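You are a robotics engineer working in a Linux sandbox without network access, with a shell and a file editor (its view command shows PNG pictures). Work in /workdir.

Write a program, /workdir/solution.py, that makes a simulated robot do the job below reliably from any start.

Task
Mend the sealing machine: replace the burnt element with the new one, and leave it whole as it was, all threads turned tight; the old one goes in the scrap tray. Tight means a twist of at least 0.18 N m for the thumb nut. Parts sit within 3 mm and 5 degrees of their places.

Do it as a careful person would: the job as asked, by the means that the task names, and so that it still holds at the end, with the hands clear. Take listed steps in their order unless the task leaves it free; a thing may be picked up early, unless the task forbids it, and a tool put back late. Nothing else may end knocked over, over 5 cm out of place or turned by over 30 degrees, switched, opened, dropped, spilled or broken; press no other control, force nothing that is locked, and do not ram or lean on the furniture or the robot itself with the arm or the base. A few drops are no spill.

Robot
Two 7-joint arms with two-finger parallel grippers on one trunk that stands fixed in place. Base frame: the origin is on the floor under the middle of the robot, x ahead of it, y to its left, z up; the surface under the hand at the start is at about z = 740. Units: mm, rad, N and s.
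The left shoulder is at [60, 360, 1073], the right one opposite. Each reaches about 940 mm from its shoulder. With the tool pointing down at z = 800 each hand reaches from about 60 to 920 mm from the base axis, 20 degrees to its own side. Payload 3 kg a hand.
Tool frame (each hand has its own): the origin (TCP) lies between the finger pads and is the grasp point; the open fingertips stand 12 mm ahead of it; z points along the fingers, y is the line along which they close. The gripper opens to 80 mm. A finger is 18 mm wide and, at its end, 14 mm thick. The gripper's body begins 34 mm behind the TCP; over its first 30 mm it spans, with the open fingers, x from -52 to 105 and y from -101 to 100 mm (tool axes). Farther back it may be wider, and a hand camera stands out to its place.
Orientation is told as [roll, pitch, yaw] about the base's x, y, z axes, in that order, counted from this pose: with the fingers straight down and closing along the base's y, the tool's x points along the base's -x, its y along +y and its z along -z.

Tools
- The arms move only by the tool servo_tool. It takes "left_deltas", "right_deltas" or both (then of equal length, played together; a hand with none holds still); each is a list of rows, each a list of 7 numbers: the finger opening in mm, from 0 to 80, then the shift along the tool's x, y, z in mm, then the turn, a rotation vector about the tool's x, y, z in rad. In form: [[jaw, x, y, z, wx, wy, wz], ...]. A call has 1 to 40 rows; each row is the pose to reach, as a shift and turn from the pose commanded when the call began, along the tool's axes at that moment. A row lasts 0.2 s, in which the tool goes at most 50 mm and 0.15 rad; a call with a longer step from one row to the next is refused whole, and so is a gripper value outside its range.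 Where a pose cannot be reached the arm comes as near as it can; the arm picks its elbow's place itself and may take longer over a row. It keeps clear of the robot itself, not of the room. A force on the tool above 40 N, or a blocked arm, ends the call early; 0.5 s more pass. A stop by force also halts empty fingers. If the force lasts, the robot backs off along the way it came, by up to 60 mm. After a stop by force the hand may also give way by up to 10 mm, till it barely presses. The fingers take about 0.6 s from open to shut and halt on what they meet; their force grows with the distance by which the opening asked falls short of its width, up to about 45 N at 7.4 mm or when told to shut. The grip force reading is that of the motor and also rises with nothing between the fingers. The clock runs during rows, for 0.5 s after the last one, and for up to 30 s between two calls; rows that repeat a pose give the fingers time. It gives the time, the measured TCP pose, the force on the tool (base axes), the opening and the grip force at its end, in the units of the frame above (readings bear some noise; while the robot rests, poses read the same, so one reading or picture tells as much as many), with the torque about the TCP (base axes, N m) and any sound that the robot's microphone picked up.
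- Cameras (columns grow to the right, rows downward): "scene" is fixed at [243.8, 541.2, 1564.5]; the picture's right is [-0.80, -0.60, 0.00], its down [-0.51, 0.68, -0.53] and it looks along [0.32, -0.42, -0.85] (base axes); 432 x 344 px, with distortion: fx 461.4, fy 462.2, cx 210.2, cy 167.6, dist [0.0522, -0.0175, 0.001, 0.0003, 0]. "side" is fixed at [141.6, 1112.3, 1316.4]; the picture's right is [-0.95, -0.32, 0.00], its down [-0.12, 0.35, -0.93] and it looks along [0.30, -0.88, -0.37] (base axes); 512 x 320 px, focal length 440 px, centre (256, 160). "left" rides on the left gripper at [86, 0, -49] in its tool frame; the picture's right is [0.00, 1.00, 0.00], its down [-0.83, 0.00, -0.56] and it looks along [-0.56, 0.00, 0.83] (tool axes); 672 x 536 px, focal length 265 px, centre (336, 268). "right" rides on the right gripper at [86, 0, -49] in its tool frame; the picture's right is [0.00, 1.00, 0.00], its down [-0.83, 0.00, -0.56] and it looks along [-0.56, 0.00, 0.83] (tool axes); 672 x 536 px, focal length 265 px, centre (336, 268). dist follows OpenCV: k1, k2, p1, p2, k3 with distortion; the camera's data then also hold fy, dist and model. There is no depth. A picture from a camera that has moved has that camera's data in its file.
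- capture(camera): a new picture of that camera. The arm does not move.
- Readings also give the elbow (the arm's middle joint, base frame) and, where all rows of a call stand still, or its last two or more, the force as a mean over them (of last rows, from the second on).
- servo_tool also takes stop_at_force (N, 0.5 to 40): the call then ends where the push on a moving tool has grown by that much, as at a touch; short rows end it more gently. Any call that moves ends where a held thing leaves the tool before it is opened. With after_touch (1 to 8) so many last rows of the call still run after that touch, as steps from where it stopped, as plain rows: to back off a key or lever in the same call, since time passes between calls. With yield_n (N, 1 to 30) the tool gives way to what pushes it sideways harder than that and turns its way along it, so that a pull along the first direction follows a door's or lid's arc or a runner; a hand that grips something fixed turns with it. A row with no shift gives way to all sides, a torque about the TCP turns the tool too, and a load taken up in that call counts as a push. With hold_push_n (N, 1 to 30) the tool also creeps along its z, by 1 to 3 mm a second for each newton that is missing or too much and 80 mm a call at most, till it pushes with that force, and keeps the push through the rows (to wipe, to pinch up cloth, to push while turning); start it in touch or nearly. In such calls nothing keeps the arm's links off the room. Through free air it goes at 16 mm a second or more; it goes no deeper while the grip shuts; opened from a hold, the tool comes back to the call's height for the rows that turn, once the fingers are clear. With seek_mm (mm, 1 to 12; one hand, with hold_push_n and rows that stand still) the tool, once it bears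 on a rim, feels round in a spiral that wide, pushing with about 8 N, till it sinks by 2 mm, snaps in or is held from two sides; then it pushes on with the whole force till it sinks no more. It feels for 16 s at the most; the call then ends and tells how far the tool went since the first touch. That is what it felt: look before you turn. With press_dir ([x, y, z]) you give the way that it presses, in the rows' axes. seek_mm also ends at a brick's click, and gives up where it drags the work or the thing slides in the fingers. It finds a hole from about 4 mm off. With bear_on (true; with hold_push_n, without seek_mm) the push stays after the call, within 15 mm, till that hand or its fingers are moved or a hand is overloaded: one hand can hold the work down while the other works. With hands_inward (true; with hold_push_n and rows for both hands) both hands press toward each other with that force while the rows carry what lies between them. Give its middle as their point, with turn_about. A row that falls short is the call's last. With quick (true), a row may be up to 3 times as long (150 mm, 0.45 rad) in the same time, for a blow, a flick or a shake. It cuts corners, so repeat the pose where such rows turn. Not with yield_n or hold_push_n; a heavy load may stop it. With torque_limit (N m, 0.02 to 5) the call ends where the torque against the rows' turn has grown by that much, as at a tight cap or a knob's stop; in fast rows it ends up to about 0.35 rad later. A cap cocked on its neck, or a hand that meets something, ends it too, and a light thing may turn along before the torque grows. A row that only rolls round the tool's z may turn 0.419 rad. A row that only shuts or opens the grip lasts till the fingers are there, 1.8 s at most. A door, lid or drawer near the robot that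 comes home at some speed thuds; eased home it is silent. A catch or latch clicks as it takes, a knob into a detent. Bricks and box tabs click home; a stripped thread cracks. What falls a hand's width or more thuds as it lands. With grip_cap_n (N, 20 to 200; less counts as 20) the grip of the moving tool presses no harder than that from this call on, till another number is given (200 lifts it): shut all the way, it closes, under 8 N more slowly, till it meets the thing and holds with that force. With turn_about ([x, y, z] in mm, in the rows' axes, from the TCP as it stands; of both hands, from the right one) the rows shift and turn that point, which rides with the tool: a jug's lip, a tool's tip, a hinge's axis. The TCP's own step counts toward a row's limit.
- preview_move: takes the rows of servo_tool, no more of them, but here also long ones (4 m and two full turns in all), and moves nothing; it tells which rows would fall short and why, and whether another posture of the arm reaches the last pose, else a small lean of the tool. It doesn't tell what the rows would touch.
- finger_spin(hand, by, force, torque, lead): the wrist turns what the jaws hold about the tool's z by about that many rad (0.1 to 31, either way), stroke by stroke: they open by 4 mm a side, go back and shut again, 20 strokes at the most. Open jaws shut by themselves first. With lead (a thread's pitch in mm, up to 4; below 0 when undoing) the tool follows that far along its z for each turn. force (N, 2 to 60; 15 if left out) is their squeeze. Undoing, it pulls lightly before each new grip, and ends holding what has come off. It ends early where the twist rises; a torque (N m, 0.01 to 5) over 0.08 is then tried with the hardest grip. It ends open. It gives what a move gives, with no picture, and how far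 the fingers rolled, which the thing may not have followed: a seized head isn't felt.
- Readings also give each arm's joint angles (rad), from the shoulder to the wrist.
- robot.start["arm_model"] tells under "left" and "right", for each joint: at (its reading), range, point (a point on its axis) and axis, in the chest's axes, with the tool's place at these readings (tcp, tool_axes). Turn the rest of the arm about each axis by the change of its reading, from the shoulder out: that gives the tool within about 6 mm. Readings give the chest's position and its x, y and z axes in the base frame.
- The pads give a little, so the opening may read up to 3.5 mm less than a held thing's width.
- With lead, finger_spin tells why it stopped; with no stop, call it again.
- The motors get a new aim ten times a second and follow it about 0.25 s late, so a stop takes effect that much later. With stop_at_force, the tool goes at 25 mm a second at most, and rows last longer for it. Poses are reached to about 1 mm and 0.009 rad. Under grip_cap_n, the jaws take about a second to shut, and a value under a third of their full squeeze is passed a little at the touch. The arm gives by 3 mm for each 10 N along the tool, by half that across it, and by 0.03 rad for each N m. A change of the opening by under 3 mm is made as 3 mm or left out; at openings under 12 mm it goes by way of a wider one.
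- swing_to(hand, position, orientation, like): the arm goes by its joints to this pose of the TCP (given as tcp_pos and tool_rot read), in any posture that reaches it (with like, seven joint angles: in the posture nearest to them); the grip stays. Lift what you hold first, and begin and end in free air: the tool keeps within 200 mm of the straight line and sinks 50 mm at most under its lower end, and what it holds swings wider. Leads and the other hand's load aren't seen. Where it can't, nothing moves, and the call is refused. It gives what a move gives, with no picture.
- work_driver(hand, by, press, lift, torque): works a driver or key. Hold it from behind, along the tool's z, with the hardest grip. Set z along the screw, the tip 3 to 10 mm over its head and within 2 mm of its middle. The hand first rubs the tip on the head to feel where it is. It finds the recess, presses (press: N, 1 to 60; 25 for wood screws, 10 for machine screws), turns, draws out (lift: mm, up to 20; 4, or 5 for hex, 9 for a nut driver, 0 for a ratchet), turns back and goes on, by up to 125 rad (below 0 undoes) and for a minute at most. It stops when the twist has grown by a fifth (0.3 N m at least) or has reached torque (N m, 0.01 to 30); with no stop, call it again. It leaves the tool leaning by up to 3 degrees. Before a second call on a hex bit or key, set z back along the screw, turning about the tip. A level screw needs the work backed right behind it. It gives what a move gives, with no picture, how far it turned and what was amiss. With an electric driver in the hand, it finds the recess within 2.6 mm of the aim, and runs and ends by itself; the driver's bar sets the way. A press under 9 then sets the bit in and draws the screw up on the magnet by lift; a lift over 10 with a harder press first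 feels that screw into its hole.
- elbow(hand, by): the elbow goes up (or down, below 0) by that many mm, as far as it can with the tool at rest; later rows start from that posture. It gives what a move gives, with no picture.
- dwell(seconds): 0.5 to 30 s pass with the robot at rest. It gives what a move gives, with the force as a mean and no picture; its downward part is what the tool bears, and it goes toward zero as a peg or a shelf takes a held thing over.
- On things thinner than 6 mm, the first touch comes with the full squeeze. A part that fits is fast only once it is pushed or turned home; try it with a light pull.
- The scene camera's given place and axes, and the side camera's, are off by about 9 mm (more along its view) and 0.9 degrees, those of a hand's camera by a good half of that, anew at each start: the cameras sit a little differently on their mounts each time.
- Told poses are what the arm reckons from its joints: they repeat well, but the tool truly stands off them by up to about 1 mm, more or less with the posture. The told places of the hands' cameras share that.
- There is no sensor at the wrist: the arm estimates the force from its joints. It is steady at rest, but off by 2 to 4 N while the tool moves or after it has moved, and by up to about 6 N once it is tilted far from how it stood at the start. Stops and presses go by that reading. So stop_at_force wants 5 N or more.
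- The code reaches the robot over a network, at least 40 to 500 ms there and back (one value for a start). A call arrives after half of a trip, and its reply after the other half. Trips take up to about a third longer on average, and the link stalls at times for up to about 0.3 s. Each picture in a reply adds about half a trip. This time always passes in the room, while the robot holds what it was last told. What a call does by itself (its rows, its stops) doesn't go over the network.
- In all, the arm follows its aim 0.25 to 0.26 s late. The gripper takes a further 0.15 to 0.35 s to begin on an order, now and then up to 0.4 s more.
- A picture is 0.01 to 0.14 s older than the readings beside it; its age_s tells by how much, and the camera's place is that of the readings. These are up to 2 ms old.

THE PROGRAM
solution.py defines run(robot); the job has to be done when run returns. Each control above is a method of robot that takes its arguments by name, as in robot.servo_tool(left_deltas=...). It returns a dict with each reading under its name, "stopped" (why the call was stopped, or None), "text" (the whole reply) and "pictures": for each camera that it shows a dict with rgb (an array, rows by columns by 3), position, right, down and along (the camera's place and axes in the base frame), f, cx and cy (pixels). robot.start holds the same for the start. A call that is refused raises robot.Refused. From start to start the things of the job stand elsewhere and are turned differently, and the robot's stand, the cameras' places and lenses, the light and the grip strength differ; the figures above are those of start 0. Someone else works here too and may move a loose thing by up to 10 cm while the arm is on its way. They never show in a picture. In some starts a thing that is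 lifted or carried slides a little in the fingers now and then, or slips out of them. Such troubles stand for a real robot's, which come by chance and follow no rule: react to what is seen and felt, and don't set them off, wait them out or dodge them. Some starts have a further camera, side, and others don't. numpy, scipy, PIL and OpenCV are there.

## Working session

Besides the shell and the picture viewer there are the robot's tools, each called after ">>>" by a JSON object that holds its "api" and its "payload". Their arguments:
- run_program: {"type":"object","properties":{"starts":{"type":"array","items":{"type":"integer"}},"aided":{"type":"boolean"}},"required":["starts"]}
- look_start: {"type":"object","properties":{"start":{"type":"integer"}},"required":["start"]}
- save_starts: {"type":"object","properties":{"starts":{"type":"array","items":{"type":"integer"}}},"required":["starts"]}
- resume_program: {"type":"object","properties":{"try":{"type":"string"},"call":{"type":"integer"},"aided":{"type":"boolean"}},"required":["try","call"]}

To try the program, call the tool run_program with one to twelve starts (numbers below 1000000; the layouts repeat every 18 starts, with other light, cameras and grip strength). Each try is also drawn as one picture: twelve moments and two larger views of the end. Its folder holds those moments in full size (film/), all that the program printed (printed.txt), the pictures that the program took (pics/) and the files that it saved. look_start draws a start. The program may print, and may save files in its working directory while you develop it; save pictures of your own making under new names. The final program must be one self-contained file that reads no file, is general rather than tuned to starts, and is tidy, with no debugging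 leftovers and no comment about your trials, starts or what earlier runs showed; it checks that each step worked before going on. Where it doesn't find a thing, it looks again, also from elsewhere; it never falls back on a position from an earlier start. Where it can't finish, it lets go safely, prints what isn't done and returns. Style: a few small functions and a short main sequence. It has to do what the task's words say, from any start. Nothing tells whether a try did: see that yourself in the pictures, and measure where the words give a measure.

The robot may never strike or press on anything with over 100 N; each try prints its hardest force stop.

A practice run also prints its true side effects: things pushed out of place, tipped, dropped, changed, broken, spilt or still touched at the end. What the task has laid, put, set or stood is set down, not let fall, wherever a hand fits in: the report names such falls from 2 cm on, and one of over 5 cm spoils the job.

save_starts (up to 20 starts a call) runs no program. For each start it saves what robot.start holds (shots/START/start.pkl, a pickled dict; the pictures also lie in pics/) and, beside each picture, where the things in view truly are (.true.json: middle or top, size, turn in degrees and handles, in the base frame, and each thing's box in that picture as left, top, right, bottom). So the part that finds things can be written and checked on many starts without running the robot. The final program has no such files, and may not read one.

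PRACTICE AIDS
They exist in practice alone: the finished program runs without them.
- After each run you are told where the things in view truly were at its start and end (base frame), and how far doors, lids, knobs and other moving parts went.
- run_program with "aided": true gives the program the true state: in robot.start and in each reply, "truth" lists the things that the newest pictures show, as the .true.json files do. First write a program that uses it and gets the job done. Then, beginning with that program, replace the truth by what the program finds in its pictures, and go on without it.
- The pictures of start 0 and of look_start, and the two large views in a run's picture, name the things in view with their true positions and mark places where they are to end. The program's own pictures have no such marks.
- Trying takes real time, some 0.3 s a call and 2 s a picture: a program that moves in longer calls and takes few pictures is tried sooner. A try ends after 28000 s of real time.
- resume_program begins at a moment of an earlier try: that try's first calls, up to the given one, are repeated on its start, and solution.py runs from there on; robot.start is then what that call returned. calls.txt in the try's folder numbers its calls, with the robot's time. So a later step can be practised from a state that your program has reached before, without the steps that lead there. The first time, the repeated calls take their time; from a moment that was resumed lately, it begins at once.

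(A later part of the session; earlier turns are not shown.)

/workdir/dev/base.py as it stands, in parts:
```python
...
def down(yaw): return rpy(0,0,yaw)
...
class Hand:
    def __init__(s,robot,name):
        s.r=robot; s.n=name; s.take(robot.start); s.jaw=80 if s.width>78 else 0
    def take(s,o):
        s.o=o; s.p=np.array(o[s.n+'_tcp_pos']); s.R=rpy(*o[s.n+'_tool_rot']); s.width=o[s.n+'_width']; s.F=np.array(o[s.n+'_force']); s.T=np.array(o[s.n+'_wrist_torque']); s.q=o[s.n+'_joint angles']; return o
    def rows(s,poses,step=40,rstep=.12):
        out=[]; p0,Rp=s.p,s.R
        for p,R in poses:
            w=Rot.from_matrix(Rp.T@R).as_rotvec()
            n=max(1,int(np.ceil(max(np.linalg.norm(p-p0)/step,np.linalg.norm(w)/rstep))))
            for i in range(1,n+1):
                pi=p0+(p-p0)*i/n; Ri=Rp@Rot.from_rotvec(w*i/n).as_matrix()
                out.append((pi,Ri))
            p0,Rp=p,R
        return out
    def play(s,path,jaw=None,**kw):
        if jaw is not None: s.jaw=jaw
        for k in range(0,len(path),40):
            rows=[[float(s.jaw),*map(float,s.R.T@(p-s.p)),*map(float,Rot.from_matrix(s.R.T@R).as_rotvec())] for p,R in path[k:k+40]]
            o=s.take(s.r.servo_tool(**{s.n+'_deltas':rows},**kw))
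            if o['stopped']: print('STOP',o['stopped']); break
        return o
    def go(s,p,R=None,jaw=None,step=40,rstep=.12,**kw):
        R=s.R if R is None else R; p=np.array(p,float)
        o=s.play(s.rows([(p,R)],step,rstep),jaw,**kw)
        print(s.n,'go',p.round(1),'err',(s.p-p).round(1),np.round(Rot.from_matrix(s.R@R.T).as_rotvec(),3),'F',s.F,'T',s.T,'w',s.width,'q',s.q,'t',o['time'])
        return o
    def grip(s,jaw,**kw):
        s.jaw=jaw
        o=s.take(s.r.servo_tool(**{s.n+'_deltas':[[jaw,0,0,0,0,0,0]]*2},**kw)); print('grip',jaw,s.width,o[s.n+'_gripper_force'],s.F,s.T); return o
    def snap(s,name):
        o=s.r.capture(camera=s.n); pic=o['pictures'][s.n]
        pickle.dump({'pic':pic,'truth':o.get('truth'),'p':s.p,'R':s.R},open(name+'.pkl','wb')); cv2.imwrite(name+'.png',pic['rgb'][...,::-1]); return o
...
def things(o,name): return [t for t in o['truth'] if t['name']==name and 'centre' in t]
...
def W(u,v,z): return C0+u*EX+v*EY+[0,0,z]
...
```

View /workdir/v.png

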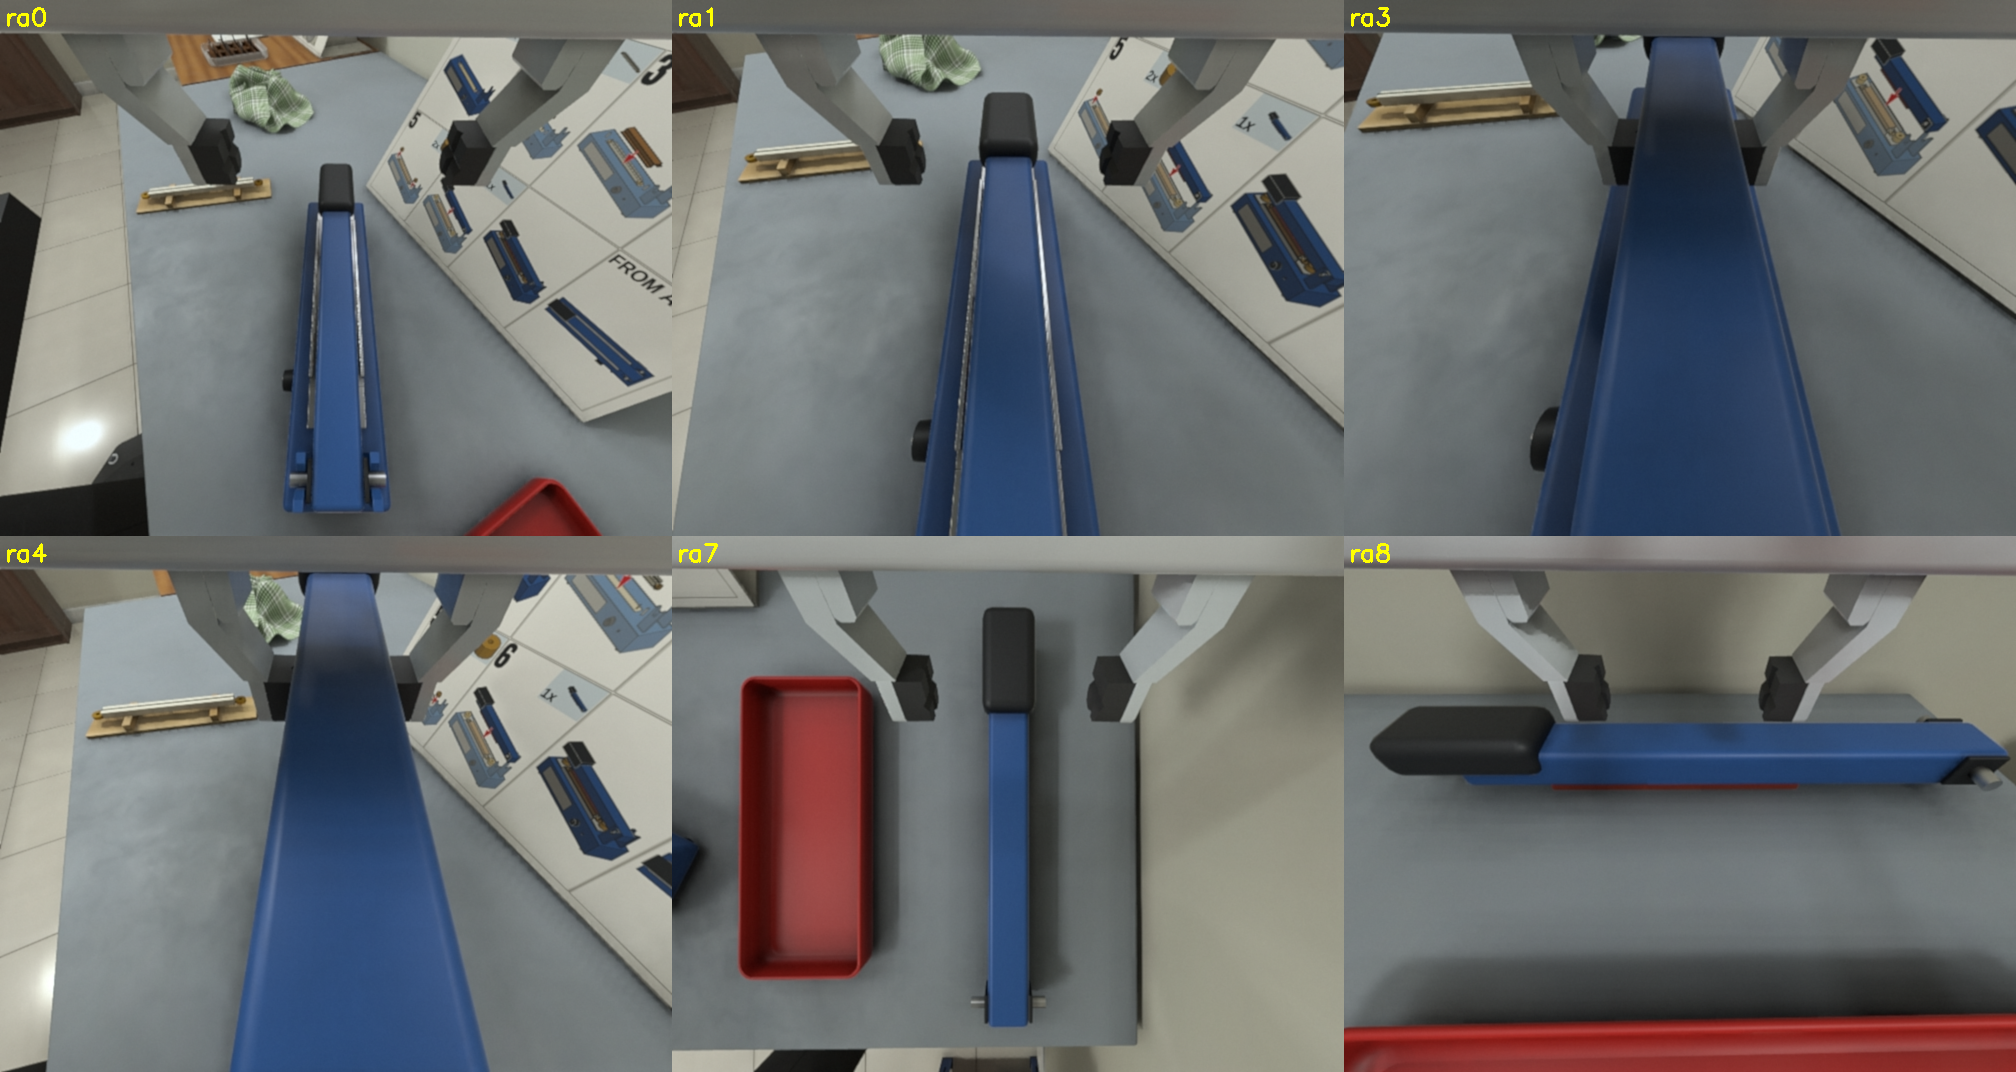

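View /workdir/v2.png

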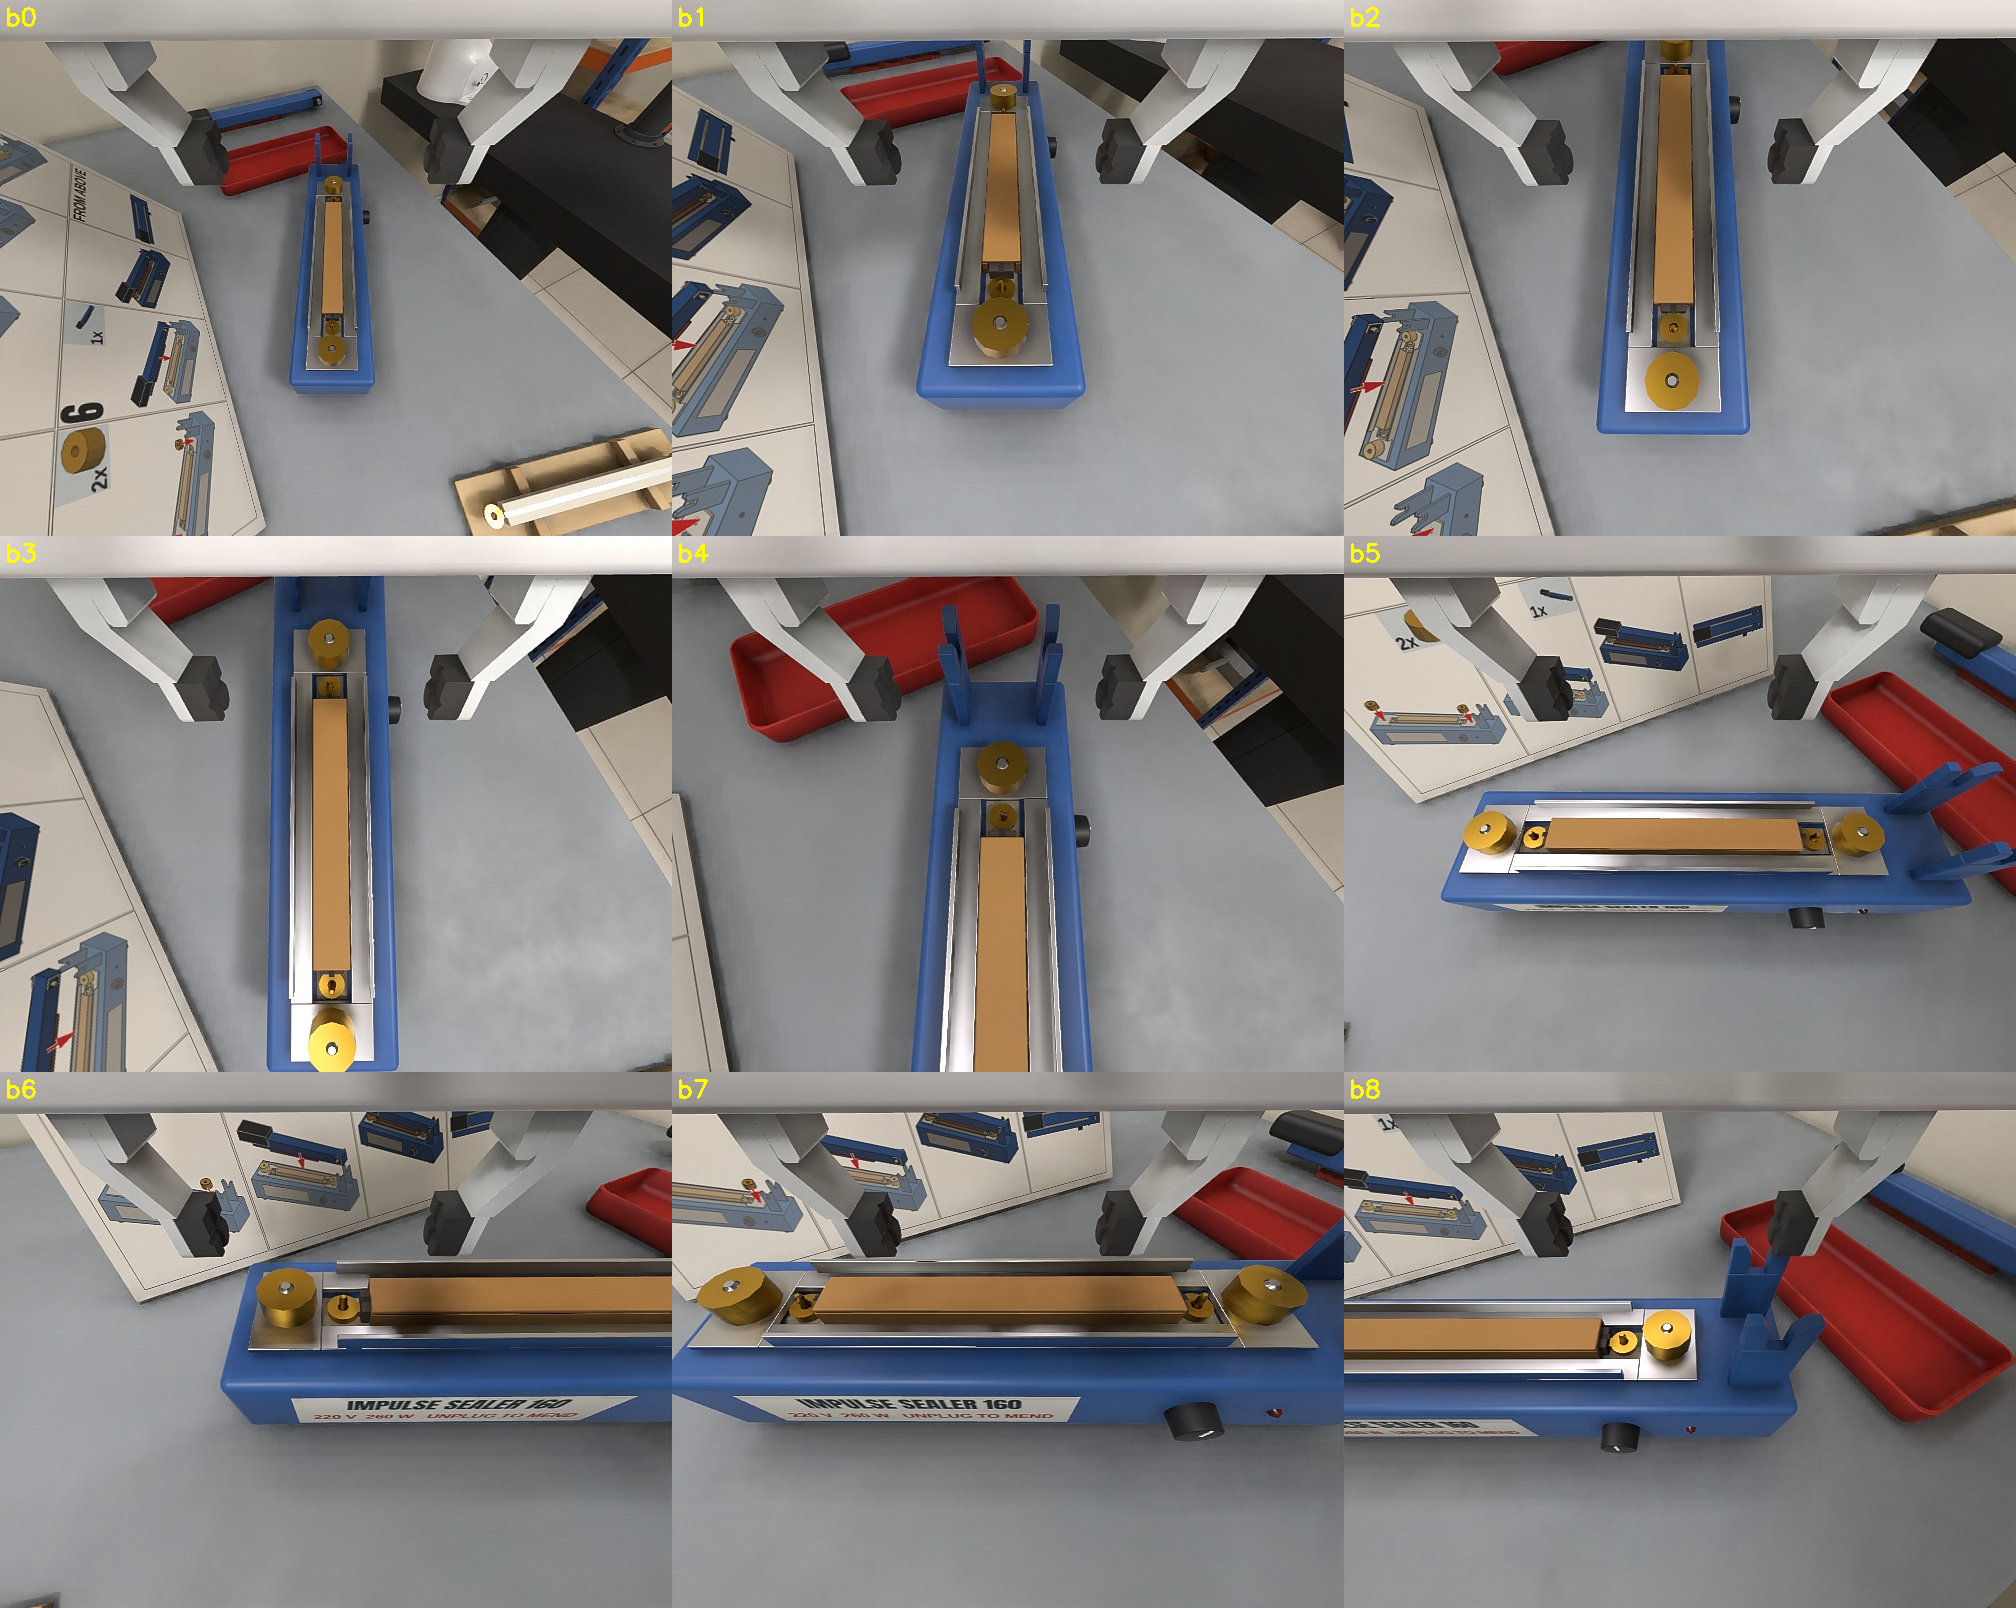

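```bash
cd /workdir; tail -8 runs/003_start0/calls.txt
cat > dev/e3.py <<'EOF'
def nuts(o): print('  nuts',[(t['centre'],t['yaw'],t['tilt'],t['foot_top_z']) for t in things(o,'thumb nut')])
def spin(H,**kw):
    o=H.take(H.r.finger_spin(hand=H.n,**kw)); print('spin',kw,'t',o['time'],H.p,o[H.n+'_tool_rot'],H.width,H.F,H.T); print('  ',[l for l in o['text'].split('\n') if not l.startswith(('left_','right_','chest','time'))], o['stopped']); nuts(o); return o
def run(robot):
    L=Hand(robot,'left'); R=Hand(robot,'right')
    L.go(W(-117,0,900),down(a0),jaw=40); L.snap('c0')
    L.go(W(-117,0,819),step=20,stop_at_force=8); L.snap('c1')
    L.grip(0); o=L.snap('c2'); nuts(o)
    spin(L,by=-1.0,lead=-1.0,force=40); nuts(L.snap('c3'))
    spin(L,by=-3.0,lead=-1.0,force=40); nuts(L.snap('c4'))
    spin(L,by=-12.0,lead=-1.0,force=20); nuts(L.snap('c5'))
EOF
cat dev/base.py dev/e3.py > solution.py
```

```text
41 54.1 s servo_tool
42 54.1 s capture
43 55.5 s servo_tool
44 55.5 s capture
45 57.1 s servo_tool
46 57.2 s capture
47 58.8 s servo_tool
48 59.1 s capture
```

>>> {"api": "resume_program", "payload": {"try": "003_start0", "call": 46, "aided": true}}

```text
start 0: the program ran to its end; ended at 155 s after 12 calls; force stops 0; side effects: none; picture: runs/004_start0/film.png
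truly, at the start (base frame, mm): sealing machine middle [559.0, 18.0, 795.0], turned -116.0 degrees; new element middle [471.0, 330.0, 760.0], turned -15.0 degrees; tape cover middle [574.0, 33.0, 804.0], turned -116.0 degrees; clamp frame middle [574.0, 33.0, 805.0], turned -116.0 degrees; press arm middle [568.0, 22.0, 834.0], turned -116.0 degrees; thumb nut middle [626.0, 138.0, 809.0], turned -116.0 degrees; thumb nut middle [522.0, -71.0, 809.0], turned -116.0 degrees; burnt element middle [574.0, 33.0, 802.0], turned -116.0 degrees; scrap tray top [545.0, -248.0, 744.0], turned 90.0 degrees; spares rest middle [471.0, 330.0, 748.0], turned -105.0 degrees; scrap tray middle [545.0, -248.0, 752.0], turned -90.0 degrees; leaflet middle [834.0, 22.0, 873.0], turned -89.0 degrees
truly, at the end (base frame, mm): sealing machine middle [558.0, 18.0, 795.0], turned -116.0 degrees; new element middle [471.0, 330.0, 760.0], turned -15.0 degrees; tape cover middle [572.0, 34.0, 804.0], turned -116.0 degrees; clamp frame middle [572.0, 34.0, 806.0], turned -116.0 degrees; press arm middle [552.0, -420.0, 763.0], turned 180.0 degrees; thumb nut middle [624.0, 139.0, 811.0], turned 70.0 degrees; thumb nut middle [521.0, -72.0, 809.0], turned -116.0 degrees; burnt element middle [573.0, 34.0, 802.0], turned -116.0 degrees; scrap tray top [545.0, -248.0, 744.0], turned 90.0 degrees; leaflet middle [834.0, 22.0, 873.0], turned -89.0 degrees; spares rest middle [471.0, 330.0, 748.0], turned -105.0 degrees; scrap tray middle [545.0, -248.0, 752.0], turned -90.0 degrees
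left go [625.8 138.2 900. ] err [ 0.6  0.1 -0.1] [-0.004 -0.003 -0.01 ] F [ 0.6 -0.1  2.2] T [ 0.11  0.09 -0.27] w 40.0 q [0.312, 0.398, 0.063, 1.998, -0.031, 0.744, -1.646] t 60.6
left go [625.8 138.2 819. ] err [-0.5 -0.7 -0.2] [0.    0.001 0.005] F [-1.   0.5  2.4] T [ 0.06 -0.22 -0.11] w 40.0 q [0.314, 0.555, 0.059, 1.997, -0.054, 0.588, -1.625] t 65.3
grip 0 25.1 44.9 [-2.8  1.3  4.5] [-0.02 -0.24 -0.11]
  nuts [([626.0, 138.0, 809.0], -116.0, 0, [803.0, 815.0]), ([522.0, -71.0, 809.0], -116.0, 0, [803.0, 815.0])]
spin {'by': -1.0, 'lead': -1.0, 'force': 40} t 72.9 [627.4 138.  819. ] [-0.007, -0.004, -1.025] 38.4 [ 4.   1.8 -0.2] [-0.13 -0.39 -0.19]
   ['fingers rolled: -0.995', 'strokes: 1'] None
  nuts [([625.0, 138.0, 809.0], -59.0, 0, [803.0, 815.0]), ([521.0, -71.0, 809.0], -116.0, 0, [803.0, 815.0])]
  nuts [([625.0, 138.0, 809.0], -59.0, 0, [803.0, 815.0]), ([521.0, -71.0, 809.0], -116.0, 0, [803.0, 815.0])]
spin {'by': -3.0, 'lead': -1.0, 'force': 40} t 92.1 [624.2 141.  822.1] [0.005, 0.007, 2.054] 38.9 [0.7 3.1 4.5] [-0.08 -0.35 -0.14]
   ['fingers rolled: -2.985', 'strokes: 3'] None
  nuts [([624.0, 139.0, 809.0], 105.0, 0, [803.0, 815.0]), ([521.0, -72.0, 809.0], -116.0, 0, [803.0, 815.0])]
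  nuts [([624.0, 139.0, 809.0], 105.0, 0, [803.0, 815.0]), ([521.0, -72.0, 809.0], -116.0, 0, [803.0, 815.0])]
spin {'by': -12.0, 'lead': -1.0, 'force': 20} t 154.8 [623.8 138.7 825.9] [0.002, 0.01, 1.492] 38.4 [1.1 1.1 2.9] [-0.24  0.1  -0.12]
   ['fingers rolled: -12.008', 'strokes: 5'] None
  nuts [([624.0, 139.0, 811.0], 70.0, 0, [805.0, 817.0]), ([521.0, -72.0, 809.0], -116.0, 0, [803.0, 815.0])]
  nuts [([624.0, 139.0, 811.0], 70.0, 0, [805.0, 817.0]), ([521.0, -72.0, 809.0], -116.0, 0, [803.0, 815.0])]
```

```bash
cd /workdir; tail -3 runs/004_start0/calls.txt
cat > dev/e4.py <<'EOF'
def nuts(o): print('  nuts',[(t['centre'],t['yaw'],t['tilt'],t['foot_top_z']) for t in things(o,'thumb nut')], things(o,'sealing machine')[0]['centre'])
def run(robot):
    L=Hand(robot,'left'); R=Hand(robot,'right'); L.jaw=38
    c=W(-117,0,819)
    L.go(c,down(a0+.8));L.go(c,down(a0-1.5))
    z=0
    for k in range(18):
        S=4.0; n=10
        rows=[[0,0,0,0,0,0,0]]+[[0,0,0,-S*i/n/6.283,0,0,-S*i/n] for i in range(1,n+1)]
        o=L.take(robot.servo_tool(left_deltas=rows)); print(k,'t',o['time'],L.p,o['left_tool_rot'],L.F,L.T,L.width,o['stopped'])
        o=L.take(robot.servo_tool(left_deltas=[[0,0,0,-2.5,0,0,0]]*3)); print('   pull',L.p,L.F,L.T,o['stopped'])
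        o=L.snap(f'd{k}'); nuts(o)
        z+=S/6.283
        nz=max(t['centre'][2] for t in things(o,'thumb nut'))
        if nz>809+z+1.5: print('FREE'); break
        o=L.take(robot.servo_tool(left_deltas=[[0,0,0,2.5,0,0,0],[36,0,0,2.5,0,0,0]]+[[36,0,0,2.5,0,0,S*i/n] for i in range(1,n+1)])); print('   back',o['time'],L.p,L.F,L.T,o['stopped'])
EOF
cat dev/base.py dev/e4.py > solution.py
```

```text
56 92.2 s capture
57 154.8 s finger_spin
58 154.8 s capture
```

>>> {"api": "resume_program", "payload": {"try": "003_start0", "call": 46, "aided": true}}

```text
start 0: the program ran to its end; ended at 209 s after 74 calls; force stops 0; side effects: none; picture: runs/005_start0/film.png
truly, at the start (base frame, mm): sealing machine middle [559.0, 18.0, 795.0], turned -116.0 degrees; new element middle [471.0, 330.0, 760.0], turned -15.0 degrees; tape cover middle [574.0, 33.0, 804.0], turned -116.0 degrees; clamp frame middle [574.0, 33.0, 805.0], turned -116.0 degrees; press arm middle [568.0, 22.0, 834.0], turned -116.0 degrees; thumb nut middle [626.0, 138.0, 809.0], turned -116.0 degrees; thumb nut middle [522.0, -71.0, 809.0], turned -116.0 degrees; burnt element middle [574.0, 33.0, 802.0], turned -116.0 degrees; scrap tray top [545.0, -248.0, 744.0], turned 90.0 degrees; spares rest middle [471.0, 330.0, 748.0], turned -105.0 degrees; scrap tray middle [545.0, -248.0, 752.0], turned -90.0 degrees; leaflet middle [834.0, 22.0, 873.0], turned -89.0 degrees
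truly, at the end (base frame, mm): sealing machine middle [532.0, 25.0, 795.0], turned -106.0 degrees; new element middle [471.0, 330.0, 760.0], turned -15.0 degrees; tape cover middle [543.0, 43.0, 804.0], turned -106.0 degrees; clamp frame middle [543.0, 43.0, 805.0], turned -106.0 degrees; press arm middle [552.0, -420.0, 763.0], turned 180.0 degrees; thumb nut middle [575.0, 155.0, 809.0], turned -97.0 degrees; thumb nut middle [511.0, -70.0, 809.0], turned -106.0 degrees; burnt element middle [543.0, 43.0, 802.0], turned -106.0 degrees; scrap tray top [545.0, -248.0, 744.0], turned 90.0 degrees; leaflet middle [834.0, 22.0, 873.0], turned -89.0 degrees; spares rest middle [471.0, 330.0, 748.0], turned -105.0 degrees; scrap tray middle [545.0, -248.0, 752.0], turned -90.0 degrees
. ] [-2.2  0.7  1.2] [-0.07 -0.22 -0.34] None
  nuts [([575.0, 155.0, 809.0], -97.0, 0, [803.0, 815.0]), ([511.0, -70.0, 809.0], -106.0, 0, [803.0, 815.0])] [532.0, 25.0, 795.0]
   back 160.5 [624.4 138.6 824.3] [-1.5  0.8  0.5] [-0.01 -0.16 -0.22] None
12 t 163.9 [624.7 138.4 824.1] [0.009, 0.003, 0.482] [-0.1  1.5  0.6] [-0.08 -0.12 -0.12] 0.0 None
   pull [624.8 138.2 826.9] [-0.9 -0.1  0.3] [ 0.08 -0.24 -0.16] None
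  nuts [([575.0, 155.0, 809.0], -97.0, 0, [803.0, 815.0]), ([511.0, -70.0, 809.0], -106.0, 0, [803.0, 815.0])] [532.0, 25.0, 795.0]
   back 168.7 [624.9 138.9 824.6] [-1.   2.1  1.9] [-0.23 -0.15 -0.14] None
13 t 172.0 [624.6 138.5 824.8] [0.01, 0.0, 0.478] [-1.9  1.3  3.4] [-0.11 -0.29 -0.15] 0.0 None
   pull [624.5 138.2 827.5] [-2.8  0.8  1.8] [-0.02 -0.34 -0.18] None
  nuts [([575.0, 155.0, 809.0], -97.0, 0, [803.0, 815.0]), ([511.0, -70.0, 809.0], -106.0, 0, [803.0, 815.0])] [532.0, 25.0, 795.0]
   back 176.9 [624.2 137.6 825.9] [-0.3  1.5  0.9] [-0.27 -0.22 -0.12] None
14 t 180.1 [625.1 138.1 825.6] [0.007, 0.0, 0.48] [0. 2. 2.] [-0.09 -0.03 -0.06] 0.0 None
   pull [624.8 138.  828.1] [-0.4  1.   0.2] [-0.04 -0.12 -0.14] None
  nuts [([575.0, 155.0, 809.0], -97.0, 0, [803.0, 815.0]), ([511.0, -70.0, 809.0], -106.0, 0, [803.0, 815.0])] [532.0, 25.0, 795.0]
   back 184.9 [624.5 138.5 825.4] [-0.8  1.2  2.6] [ 0.   -0.14 -0.24] None
15 t 188.3 [624.8 138.5 825.9] [0.007, -0.004, 0.478] [-0.4  0.4  1.9] [-0.06 -0.18 -0.11] 0.0 None
   pull [624.7 138.5 828.4] [-0.3  1.   0.2] [-0.11 -0.23 -0.17] None
  nuts [([575.0, 155.0, 809.0], -97.0, 0, [803.0, 815.0]), ([511.0, -70.0, 809.0], -106.0, 0, [803.0, 815.0])] [532.0, 25.0, 795.0]
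   back 193.0 [624.  137.5 826.3] [-2.3  0.3  1.9] [ 0.03 -0.33 -0.15] None
16 t 196.3 [624.5 139.  827.1] [0.003, -0.002, 0.482] [-1.3  1.1  0.6] [ 0.   -0.21 -0.13] 0.0 None
   pull [624.5 138.5 829.2] [-0.4  1.9  1.4] [-0.19 -0.01 -0.14] None
  nuts [([575.0, 155.0, 809.0], -97.0, 0, [803.0, 815.0]), ([511.0, -70.0, 809.0], -106.0, 0, [803.0, 815.0])] [532.0, 25.0, 795.0]
   back 201.0 [624.4 137.7 827.1] [0.3 2.  1.2] [-0.16 -0.12 -0.17] None
17 t 204.1 [624.5 138.9 827.1] [0.005, 0.0, 0.48] [-1.6  1.4  0.5] [-0.08 -0.19 -0.19] 0.0 None
   pull [624.5 138.4 829.5] [-0.3  1.2  0.5] [-0.17 -0.14 -0.25] None
  nuts [([575.0, 155.0, 809.0], -97.0, 0, [803.0, 815.0]), ([511.0, -70.0, 809.0], -106.0, 0, [803.0, 815.0])] [532.0, 25.0, 795.0]
   back 208.9 [624.4 138.5 827.6] [-1.8  0.5  1.5] [-0.09 -0.32 -0.17] None
```

```bash
cd /workdir; cat runs/005_start0/printed.txt
```

```text
left go [625.8 138.2 819. ] err [ 1.8 -0.7  2.3] [-0.01  -0.004 -0.006] F [-0.7 -2.9  7.4] T [-0.2  -0.02 -0.06] w 38.6 q [0.396, 0.552, -0.024, 1.993, 0.038, 0.59, -0.892] t 59.2
left go [625.8 138.2 819. ] err [ 2.7  0.9 -0.9] [ 0.009 -0.004  0.008] F [ 8.9 -0.6  2.8] T [ 0.06 -0.22  0.26] w 38.2 q [-0.024, 0.609, 0.4, 1.97, -0.4, 0.639, -2.887] t 63.8
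0 t 67.7 [625.3 139.1 817. ] [0.003, 0.0, 0.471] [0.2 0.9 2.4] [-0.01 -0.03 -0.18] 0.0 None
   pull [624.7 138.7 819.6] [-0.6  0.9  2.5] [ 0.03 -0.08 -0.27] None
  nuts [([594.0, 147.0, 809.0], -102.0, 0, [803.0, 815.0]), ([513.0, -72.0, 809.0], -110.0, 0, [803.0, 815.0])] [541.0, 21.0, 795.0]
   back 72.4 [624.7 137.6 817.6] [-0.8  0.3  1.6] [-0.04 -0.15 -0.23] None
1 t 75.5 [624.8 138.1 817.9] [0.005, -0.003, 0.482] [-0.8  0.8  1.7] [ 0.05 -0.15 -0.16] 0.0 None
   pull [625.1 138.2 820. ] [-0.3  1.   1.6] [ 0.02 -0.25 -0.22] None
  nuts [([576.0, 155.0, 809.0], -98.0, 0, [803.0, 815.0]), ([511.0, -70.0, 809.0], -106.0, 0, [803.0, 815.0])] [532.0, 25.0, 795.0]
   back 80.2 [624.4 137.7 817.9] [-0.9 -0.3  1.3] [ 0.02 -0.25 -0.2 ] None
2 t 83.5 [624.4 138.9 818.5] [0.01, 0.0, 0.48] [-1.7  0.5  2. ] [-0.1  -0.27 -0.02] 0.0 None
   pull [624.7 138.5 820.8] [-0.1  2.3  0.6] [-0.27 -0.01 -0.09] None
  nuts [([576.0, 155.0, 809.0], -98.0, 0, [803.0, 815.0]), ([511.0, -70.0, 809.0], -106.0, 0, [803.0, 815.0])] [532.0, 25.0, 795.0]
   back 88.2 [624.5 138.8 818. ] [-0.7 -0.5  1.4] [ 0.13 -0.03 -0.05] None
3 t 91.5 [624.9 138.3 819.4] [0.005, 0.0, 0.474] [0.5 1.2 2.3] [-0.05 -0.14 -0.14] 0.0 None
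   pull [624.8 138.6 821.3] [-1.3  0.3  0.9] [-0.16 -0.23 -0.19] None
  nuts [([576.0, 155.0, 809.0], -98.0, 0, [803.0, 815.0]), ([511.0, -70.0, 809.0], -106.0, 0, [803.0, 815.0])] [532.0, 25.0, 795.0]
   back 96.1 [624.3 137.9 819.2] [1.6 1.6 1.6] [-0.05 -0.09 -0.22] None
4 t 99.3 [625.2 138.8 820.1] [0.003, -0.005, 0.485] [-0.5  2.5  2.7] [-0.26 -0.14 -0.11] 0.0 None
   pull [625.3 138.5 822. ] [-0.6  1.   0.1] [-0.11 -0.16 -0.11] None
  nuts [([576.0, 155.0, 809.0], -98.0, 0, [803.0, 815.0]), ([511.0, -70.0, 809.0], -106.0, 0, [803.0, 815.0])] [532.0, 25.0, 795.0]
   back 104.2 [624.1 138.8 819. ] [-0.9  0.5  2.7] [-0.13 -0.26 -0.24] None
5 t 107.4 [624.9 138.5 820.9] [0.007, -0.002, 0.482] [0.1 0.8 1.1] [-0.01 -0.05 -0.16] 0.0 None
   pull [625.  138.2 822.7] [-0.5  1.   1.2] [-0.05 -0.13 -0.13] None
  nuts [([576.0, 155.0, 809.0], -98.0, 0, [803.0, 815.0]), ([511.0, -70.0, 809.0], -106.0, 0, [803.0, 815.0])] [532.0, 25.0, 795.0]
   back 112.2 [624.5 137.6 820. ] [0.3 1.7 2.8] [-0.05  0.15 -0.15] None
6 t 115.8 [624.8 137.9 820.7] [0.005, -0.002, 0.475] [-2.   1.2  1. ] [-0.06 -0.09 -0.16] 0.0 None
   pull [625.  138.1 823.2] [-1.9  1.4 -0.1] [-0.03 -0.23 -0.27] None
  nuts [([576.0, 155.0, 809.0], -98.0, 0, [803.0, 815.0]), ([511.0, -70.0, 809.0], -106.0, 0, [803.0, 815.0])] [532.0, 25.0, 795.0]
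   back 120.8 [624.9 137.8 820.2] [-1.4  1.4  1.7] [-0.08 -0.18 -0.08] None
7 t 123.9 [624.9 138.1 821.9] [0.011, -0.005, 0.482] [-1.5  2.2  1.1] [-0.18 -0.26  0.02] 0.0 None
   pull [624.5 138.2 824.2] [-1.   0.   0.9] [ 0.1  -0.21 -0.2 ] None
  nuts [([575.0, 155.0, 809.0], -97.0, 0, [803.0, 815.0]), ([511.0, -70.0, 809.0], -106.0, 0, [803.0, 815.0])] [532.0, 25.0, 795.0]
   back 128.8 [624.5 138.  821. ] [-1.1  1.   2.3] [ 0.   -0.14 -0.17] None
8 t 131.9 [624.7 138.2 822.4] [0.007, 0.002, 0.48] [0.4 1.6 0.7] [-0.17 -0.03 -0.16] 0.0 None
   pull [624.4 138.2 824.1] [-1.1  0.8  0.4] [-0.11 -0.16 -0.3 ] None
  nuts [([575.0, 155.0, 809.0], -97.0, 0, [803.0, 815.0]), ([511.0, -70.0, 809.0], -106.0, 0, [803.0, 815.0])] [532.0, 25.0, 795.0]
   back 136.6 [625.1 138.3 821.4] [-1.4  1.8  2. ] [-0.22 -0.16 -0.11] None
9 t 139.7 [624.6 138.  822.7] [0.003, -0.002, 0.482] [-1.5  1.1  0.5] [-0.04 -0.32 -0.28] 0.0 None
   pull [624.4 138.3 824.9] [1.2 1.7 2.6] [-0.09 -0.08 -0.2 ] None
  nuts [([575.0, 155.0, 809.0], -97.0, 0, [803.0, 815.0]), ([511.0, -70.0, 809.0], -106.0, 0, [803.0, 815.0])] [532.0, 25.0, 795.0]
   back 144.7 [624.7 138.3 822.3] [-2.  -0.3  1.2] [ 0.2  -0.09 -0.14] None
10 t 148.0 [624.4 138.3 823.6] [0.007, -0.003, 0.48] [-0.6 -0.2  1.4] [ 0.15 -0.16 -0.35] 0.0 None
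   pull [624.2 138.  825.6] [1.3 1.1 1.3] [-0.06  0.09 -0.3 ] None
  nuts [([575.0, 155.0, 809.0], -97.0, 0, [803.0, 815.0]), ([511.0, -70.0, 809.0], -106.0, 0, [803.0, 815.0])] [532.0, 25.0, 795.0]
   back 152.6 [624.3 138.3 822.9] [-1.4  1.4  0.6] [-0.06 -0.21 -0.12] None
11 t 155.8 [625.1 138.3 823.7] [0.002, -0.002, 0.478] [ 0.3 -0.1 -0.2] [-0.04  0.01 -0.21] 0.0 None
   pull [624.9 138.2 826. ] [-2.2  0.7  1.2] [-0.07 -0.22 -0.34] None
  nuts [([575.0, 155.0, 809.0], -97.0, 0, [803.0, 815.0]), ([511.0, -70.0, 809.0], -106.0, 0, [803.0, 815.0])] [532.0, 25.0, 795.0]
   back 160.5 [624.4 138.6 824.3] [-1.5  0.8  0.5] [-0.01 -0.16 -0.22] None
12 t 163.9 [624.7 138.4 824.1] [0.009, 0.003, 0.482] [-0.1  1.5  0.6] [-0.08 -0.12 -0.12] 0.0 None
   pull [624.8 138.2 826.9] [-0.9 -0.1  0.3] [ 0.08 -0.24 -0.16] None
  nuts [([575.0, 155.0, 809.0], -97.0, 0, [803.0, 815.0]), ([511.0, -70.0, 809.0], -106.0, 0, [803.0, 815.0])] [532.0, 25.0, 795.0]
   back 168.7 [624.9 138.9 824.6] [-1.   2.1  1.9] [-0.23 -0.15 -0.14] None
13 t 172.0 [624.6 138.5 824.8] [0.01, 0.0, 0.478] [-1.9  1.3  3.4] [-0.11 -0.29 -0.15] 0.0 None
   pull [624.5 138.2 827.5] [-2.8  0.8  1.8] [-0.02 -0.34 -0.18] None
  nuts [([575.0, 155.0, 809.0], -97.0, 0, [803.0, 815.0]), ([511.0, -70.0, 809.0], -106.0, 0, [803.0, 815.0])] [532.0, 25.0, 795.0]
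   back 176.9 [624.2 137.6 825.9] [-0.3  1.5  0.9] [-0.27 -0.22 -0.12] None
14 t 180.1 [625.1 138.1 825.6] [0.007, 0.0, 0.48] [0. 2. 2.] [-0.09 -0.03 -0.06] 0.0 None
   pull [624.8 138.  828.1] [-0.4  1.   0.2] [-0.04 -0.12 -0.14] None
  nuts [([575.0, 155.0, 809.0], -97.0, 0, [803.0, 815.0]), ([511.0, -70.0, 809.0], -106.0, 0, [803.0, 815.0])] [532.0, 25.0, 795.0]
   back 184.9 [624.5 138.5 825.4] [-0.8  1.2  2.6] [ 0.   -0.14 -0.24] None
15 t 188.3 [624.8 138.5 825.9] [0.007, -0.004, 0.478] [-0.4  0.4  1.9] [-0.06 -0.18 -0.11] 0.0 None
   pull [624.7 138.5 828.4] [-0.3  1.   0.2] [-0.11 -0.23 -0.17] None
  nuts [([575.0, 155.0, 809.0], -97.0, 0, [803.0, 815.0]), ([511.0, -70.0, 809.0], -106.0, 0, [803.0, 815.0])] [532.0, 25.0, 795.0]
   back 193.0 [624.  137.5 826.3] [-2.3  0.3  1.9] [ 0.03 -0.33 -0.15] None
16 t 196.3 [624.5 139.  827.1] [0.003, -0.002, 0.482] [-1.3  1.1  0.6] [ 0.   -0.21 -0.13] 0.0 None
   pull [624.5 138.5 829.2] [-0.4  1.9  1.4] [-0.19 -0.01 -0.14] None
  nuts [([575.0, 155.0, 809.0], -97.0, 0, [803.0, 815.0]), ([511.0, -70.0, 809.0], -106.0, 0, [803.0, 815.0])] [532.0, 25.0, 795.0]
   back 201.0 [624.4 137.7 827.1] [0.3 2.  1.2] [-0.16 -0.12 -0.17] None
17 t 204.1 [624.5 138.9 827.1] [0.005, 0.0, 0.48] [-1.6  1.4  0.5] [-0.08 -0.19 -0.19] 0.0 None
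   pull [624.5 138.4 829.5] [-0.3  1.2  0.5] [-0.17 -0.14 -0.25] None
  nuts [([575.0, 155.0, 809.0], -97.0, 0, [803.0, 815.0]), ([511.0, -70.0, 809.0], -106.0, 0, [803.0, 815.0])] [532.0, 25.0, 795.0]
   back 208.9 [624.4 138.5 827.6] [-1.8  0.5  1.5] [-0.09 -0.32 -0.17] None
```

```bash
cd /workdir; python3 - <<'EOF'
s=open('dev/base.py').read()
s=s.replace("s.take(robot.start); s.jaw=80 if s.width>78 else 0","s.take(robot.start); s.jaw=80 if s.width>78 else s.width; s.sync()\n    def sync(s): s.cp,s.cR=s.p.copy(),s.R.copy()")
s=s.replace("out=[]; p0,Rp=s.p,s.R","out=[]; p0,Rp=s.cp,s.cR")
s=s.replace("*map(float,s.R.T@(p-s.p)),*map(float,Rot.from_matrix(s.R.T@R).as_rotvec())]","*map(float,s.cR.T@(p-s.cp)),*map(float,Rot.from_matrix(s.cR.T@R).as_rotvec())]")
s=s.replace("if o['stopped']: print('STOP',o['stopped']); break","if o['stopped']: print('STOP',o['stopped'][:90]); s.sync(); break\n            s.cp,s.cR=path[k:k+40][-1]")
s=s.replace("R=s.R if R is None else R; p","R=s.cR if R is None else R; p")
s=s.replace(",'q',s.q,'t'",",'t'")
s=s.replace("    def grip(s","""    def raw(s,rows,**kw):
        o=s.take(s.r.servo_tool(**{s.n+'_deltas':[[float(x) for x in r] for r in rows]},**kw)); r=rows[-1]
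        if o['stopped']: print('STOP',o['stopped'][:120]); s.sync()
        else: s.cp=s.cp+s.cR@np.array(r[1:4],float); s.cR=s.cR@Rot.from_rotvec(r[4:7]).as_matrix(); s.jaw=r[0]
        return o
    def grip(s""")
s+='''
def nuts(o): print('  nuts',[(t['centre'],t['yaw'],t['tilt']) for t in things(o,'thumb nut')], [(t['centre'],t['yaw']) for t in things(o,'clamp frame')])
def extra(o): return [l for l in o['text'].split('\\n') if not l.startswith(('left','right','chest','time'))]
'''
open('dev/base.py','w').write(s)
EOF
cat > dev/e4.py <<'EOF'
def run(robot):
    L=Hand(robot,'left'); R=Hand(robot,'right'); L.jaw=38
    c=W(-117,0,819)
    L.go(c+[0,0,70],down(a0+.8));L.go(c+[0,0,30],down(a0-1.5)); L.go(c,step=10)
    z=0
    for k in range(20):
        S=4.0; n=10
        rows=[[0,0,0,0,0,0,0]]+[[0,0,0,-S*i/n/6.283,0,0,-S*i/n] for i in range(1,n+1)]
        o=L.raw(rows); print(k,'t',o['time'],(L.p-L.cp).round(1),L.F,L.T,L.width,extra(o))
        o=L.raw([[0,0,0,-2,0,0,0]]*3); print('   pull',(L.p-L.cp).round(1),L.F,L.T)
        z+=S/6.283
        if k%2==0 or L.p[2]-L.cp[2]>-.8:
            o=L.snap(f'd{k}'); nuts(o)
            nz=max(t['centre'][2] for t in things(o,'thumb nut'))
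            if nz>809+z+1.2: print('FREE'); break
        o=L.raw([[0,0,0,2,0,0,0],[36,0,0,2,0,0,0]]+[[36,0,0,2,0,0,S*i/n] for i in range(1,n+1)])
EOF
cat dev/base.py dev/e4.py > solution.py
```

```text
(no output)
```

>>> {"api": "resume_program", "payload": {"try": "003_start0", "call": 46, "aided": true}}

```text
start 0: the program ran to its end; ended at 225 s after 80 calls; force stops 0; side effects: none; picture: runs/006_start0/film.png
truly, at the start (base frame, mm): sealing machine middle [559.0, 18.0, 795.0], turned -116.0 degrees; new element middle [471.0, 330.0, 760.0], turned -15.0 degrees; tape cover middle [574.0, 33.0, 804.0], turned -116.0 degrees; clamp frame middle [574.0, 33.0, 805.0], turned -116.0 degrees; press arm middle [568.0, 22.0, 834.0], turned -116.0 degrees; thumb nut middle [626.0, 138.0, 809.0], turned -116.0 degrees; thumb nut middle [522.0, -71.0, 809.0], turned -116.0 degrees; burnt element middle [574.0, 33.0, 802.0], turned -116.0 degrees; scrap tray top [545.0, -248.0, 744.0], turned 90.0 degrees; spares rest middle [471.0, 330.0, 748.0], turned -105.0 degrees; scrap tray middle [545.0, -248.0, 752.0], turned -90.0 degrees; leaflet middle [834.0, 22.0, 873.0], turned -89.0 degrees
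truly, at the end (base frame, mm): sealing machine middle [533.0, 26.0, 795.0], turned -106.0 degrees; new element middle [471.0, 330.0, 760.0], turned -15.0 degrees; tape cover middle [545.0, 44.0, 804.0], turned -106.0 degrees; clamp frame middle [544.0, 44.0, 805.0], turned -106.0 degrees; press arm middle [552.0, -420.0, 763.0], turned 180.0 degrees; thumb nut middle [577.0, 156.0, 809.0], turned 76.0 degrees; thumb nut middle [512.0, -69.0, 809.0], turned -106.0 degrees; burnt element middle [545.0, 44.0, 802.0], turned -106.0 degrees; scrap tray top [545.0, -248.0, 744.0], turned 90.0 degrees; leaflet middle [834.0, 22.0, 873.0], turned -89.0 degrees; spares rest middle [471.0, 330.0, 748.0], turned -105.0 degrees; scrap tray middle [545.0, -248.0, 752.0], turned -90.0 degrees
4.0, 44.0, 805.0], -106.0)]
9 t 141.5 [-0.  -0.4 -0.9] [-1.2  1.2  1.4] [-0.13 -0.19 -0.05] 0.0 []
   pull [ 0.2 -0.8 -0.3] [-0.7  0.3  1.2] [-0.09 -0.11 -0.27]
  nuts [([577.0, 156.0, 809.0], 76.0, 0), ([512.0, -69.0, 809.0], -106.0, 0)] [([544.0, 44.0, 805.0], -106.0)]
10 t 149.3 [ 0.6 -0.7 -0.7] [-0.4  1.3  2.5] [-0.19 -0.15 -0.16] 0.0 []
   pull [ 0.5 -0.4 -1. ] [-0.1  2.9  1.3] [-0.22 -0.09 -0.17]
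  nuts [([577.0, 156.0, 809.0], 76.0, 0), ([512.0, -69.0, 809.0], -106.0, 0)] [([544.0, 44.0, 805.0], -106.0)]
11 t 157.5 [ 0.5 -1.4 -0.2] [-1.8  1.5  1.8] [-0.13 -0.35 -0.11] 0.0 []
   pull [ 0.5 -1.  -0.5] [-1.9  0.4  0.4] [-0.01 -0.41 -0.11]
  nuts [([577.0, 156.0, 809.0], 76.0, 0), ([512.0, -69.0, 809.0], -106.0, 0)] [([544.0, 44.0, 805.0], -106.0)]
12 t 165.4 [ 0.4 -0.7 -0.9] [-1.9  1.6  2.7] [-0.14 -0.34 -0.17] 0.0 []
   pull [ 0.4 -0.6 -0.8] [-1.5  0.5  0.1] [-0.03 -0.32 -0.14]
  nuts [([577.0, 156.0, 809.0], 76.0, 0), ([512.0, -69.0, 809.0], -106.0, 0)] [([544.0, 44.0, 805.0], -106.0)]
13 t 173.2 [ 0.9  0.1 -0.6] [-0.7  0.9  1.2] [-0.11 -0.15 -0.23] 0.0 []
   pull [ 0.1 -1.3 -0.8] [-0.8  0.3  1.5] [ 0.03 -0.34 -0.33]
14 t 181.2 [ 0.8 -0.8 -0.8] [-0.7  1.2  0.7] [-0.04 -0.06 -0.13] 0.0 []
   pull [ 0.4 -0.9 -0.5] [-0.8  2.7  0. ] [-0.17 -0.16 -0.19]
  nuts [([577.0, 156.0, 809.0], 76.0, 0), ([512.0, -69.0, 809.0], -106.0, 0)] [([544.0, 44.0, 805.0], -106.0)]
15 t 189.0 [ 0.6 -1.  -0.7] [-0.9  0.8  0.9] [-0.03 -0.27 -0.06] 0.0 []
   pull [ 0.2 -1.4 -0.8] [-0.9  2.1  1.1] [-0.28 -0.28 -0.22]
  nuts [([577.0, 156.0, 809.0], 76.0, 0), ([512.0, -69.0, 809.0], -106.0, 0)] [([544.0, 44.0, 805.0], -106.0)]
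16 t 197.0 [ 0.7 -0.3 -1.5] [-0.4  1.4  1.5] [-0.1  -0.06 -0.17] 0.0 []
   pull [ 0.5 -1.2 -1. ] [-0.7  0.9  0.1] [-0.05 -0.06 -0.17]
  nuts [([577.0, 156.0, 809.0], 76.0, 0), ([512.0, -69.0, 809.0], -106.0, 0)] [([544.0, 44.0, 805.0], -106.0)]
17 t 204.8 [ 0.9 -0.2 -1.2] [-0.5  0.6  1.6] [-0.12 -0.25 -0.18] 0.0 []
   pull [ 0.3 -1.3 -0.7] [-2.   1.2  1.7] [-0.18 -0.5  -0.29]
  nuts [([577.0, 156.0, 809.0], 76.0, 0), ([512.0, -69.0, 809.0], -106.0, 0)] [([544.0, 44.0, 805.0], -106.0)]
18 t 212.7 [ 0.2 -0.9 -1.1] [-1.2  0.1  0.7] [-0.17 -0.13 -0.24] 0.0 []
   pull [ 0.5 -1.2 -1.1] [-0.7  0.5  1.5] [-0.16 -0.18 -0.26]
  nuts [([577.0, 156.0, 809.0], 76.0, 0), ([512.0, -69.0, 809.0], -106.0, 0)] [([544.0, 44.0, 805.0], -106.0)]
19 t 220.7 [ 0.1 -0.8 -0.5] [-1.4  0.5  2.6] [ 0.09 -0.01 -0.26] 0.0 []
   pull [ 0.6 -0.9 -1. ] [-1.5  1.4  1.5] [ 0.04 -0.07 -0.29]
```

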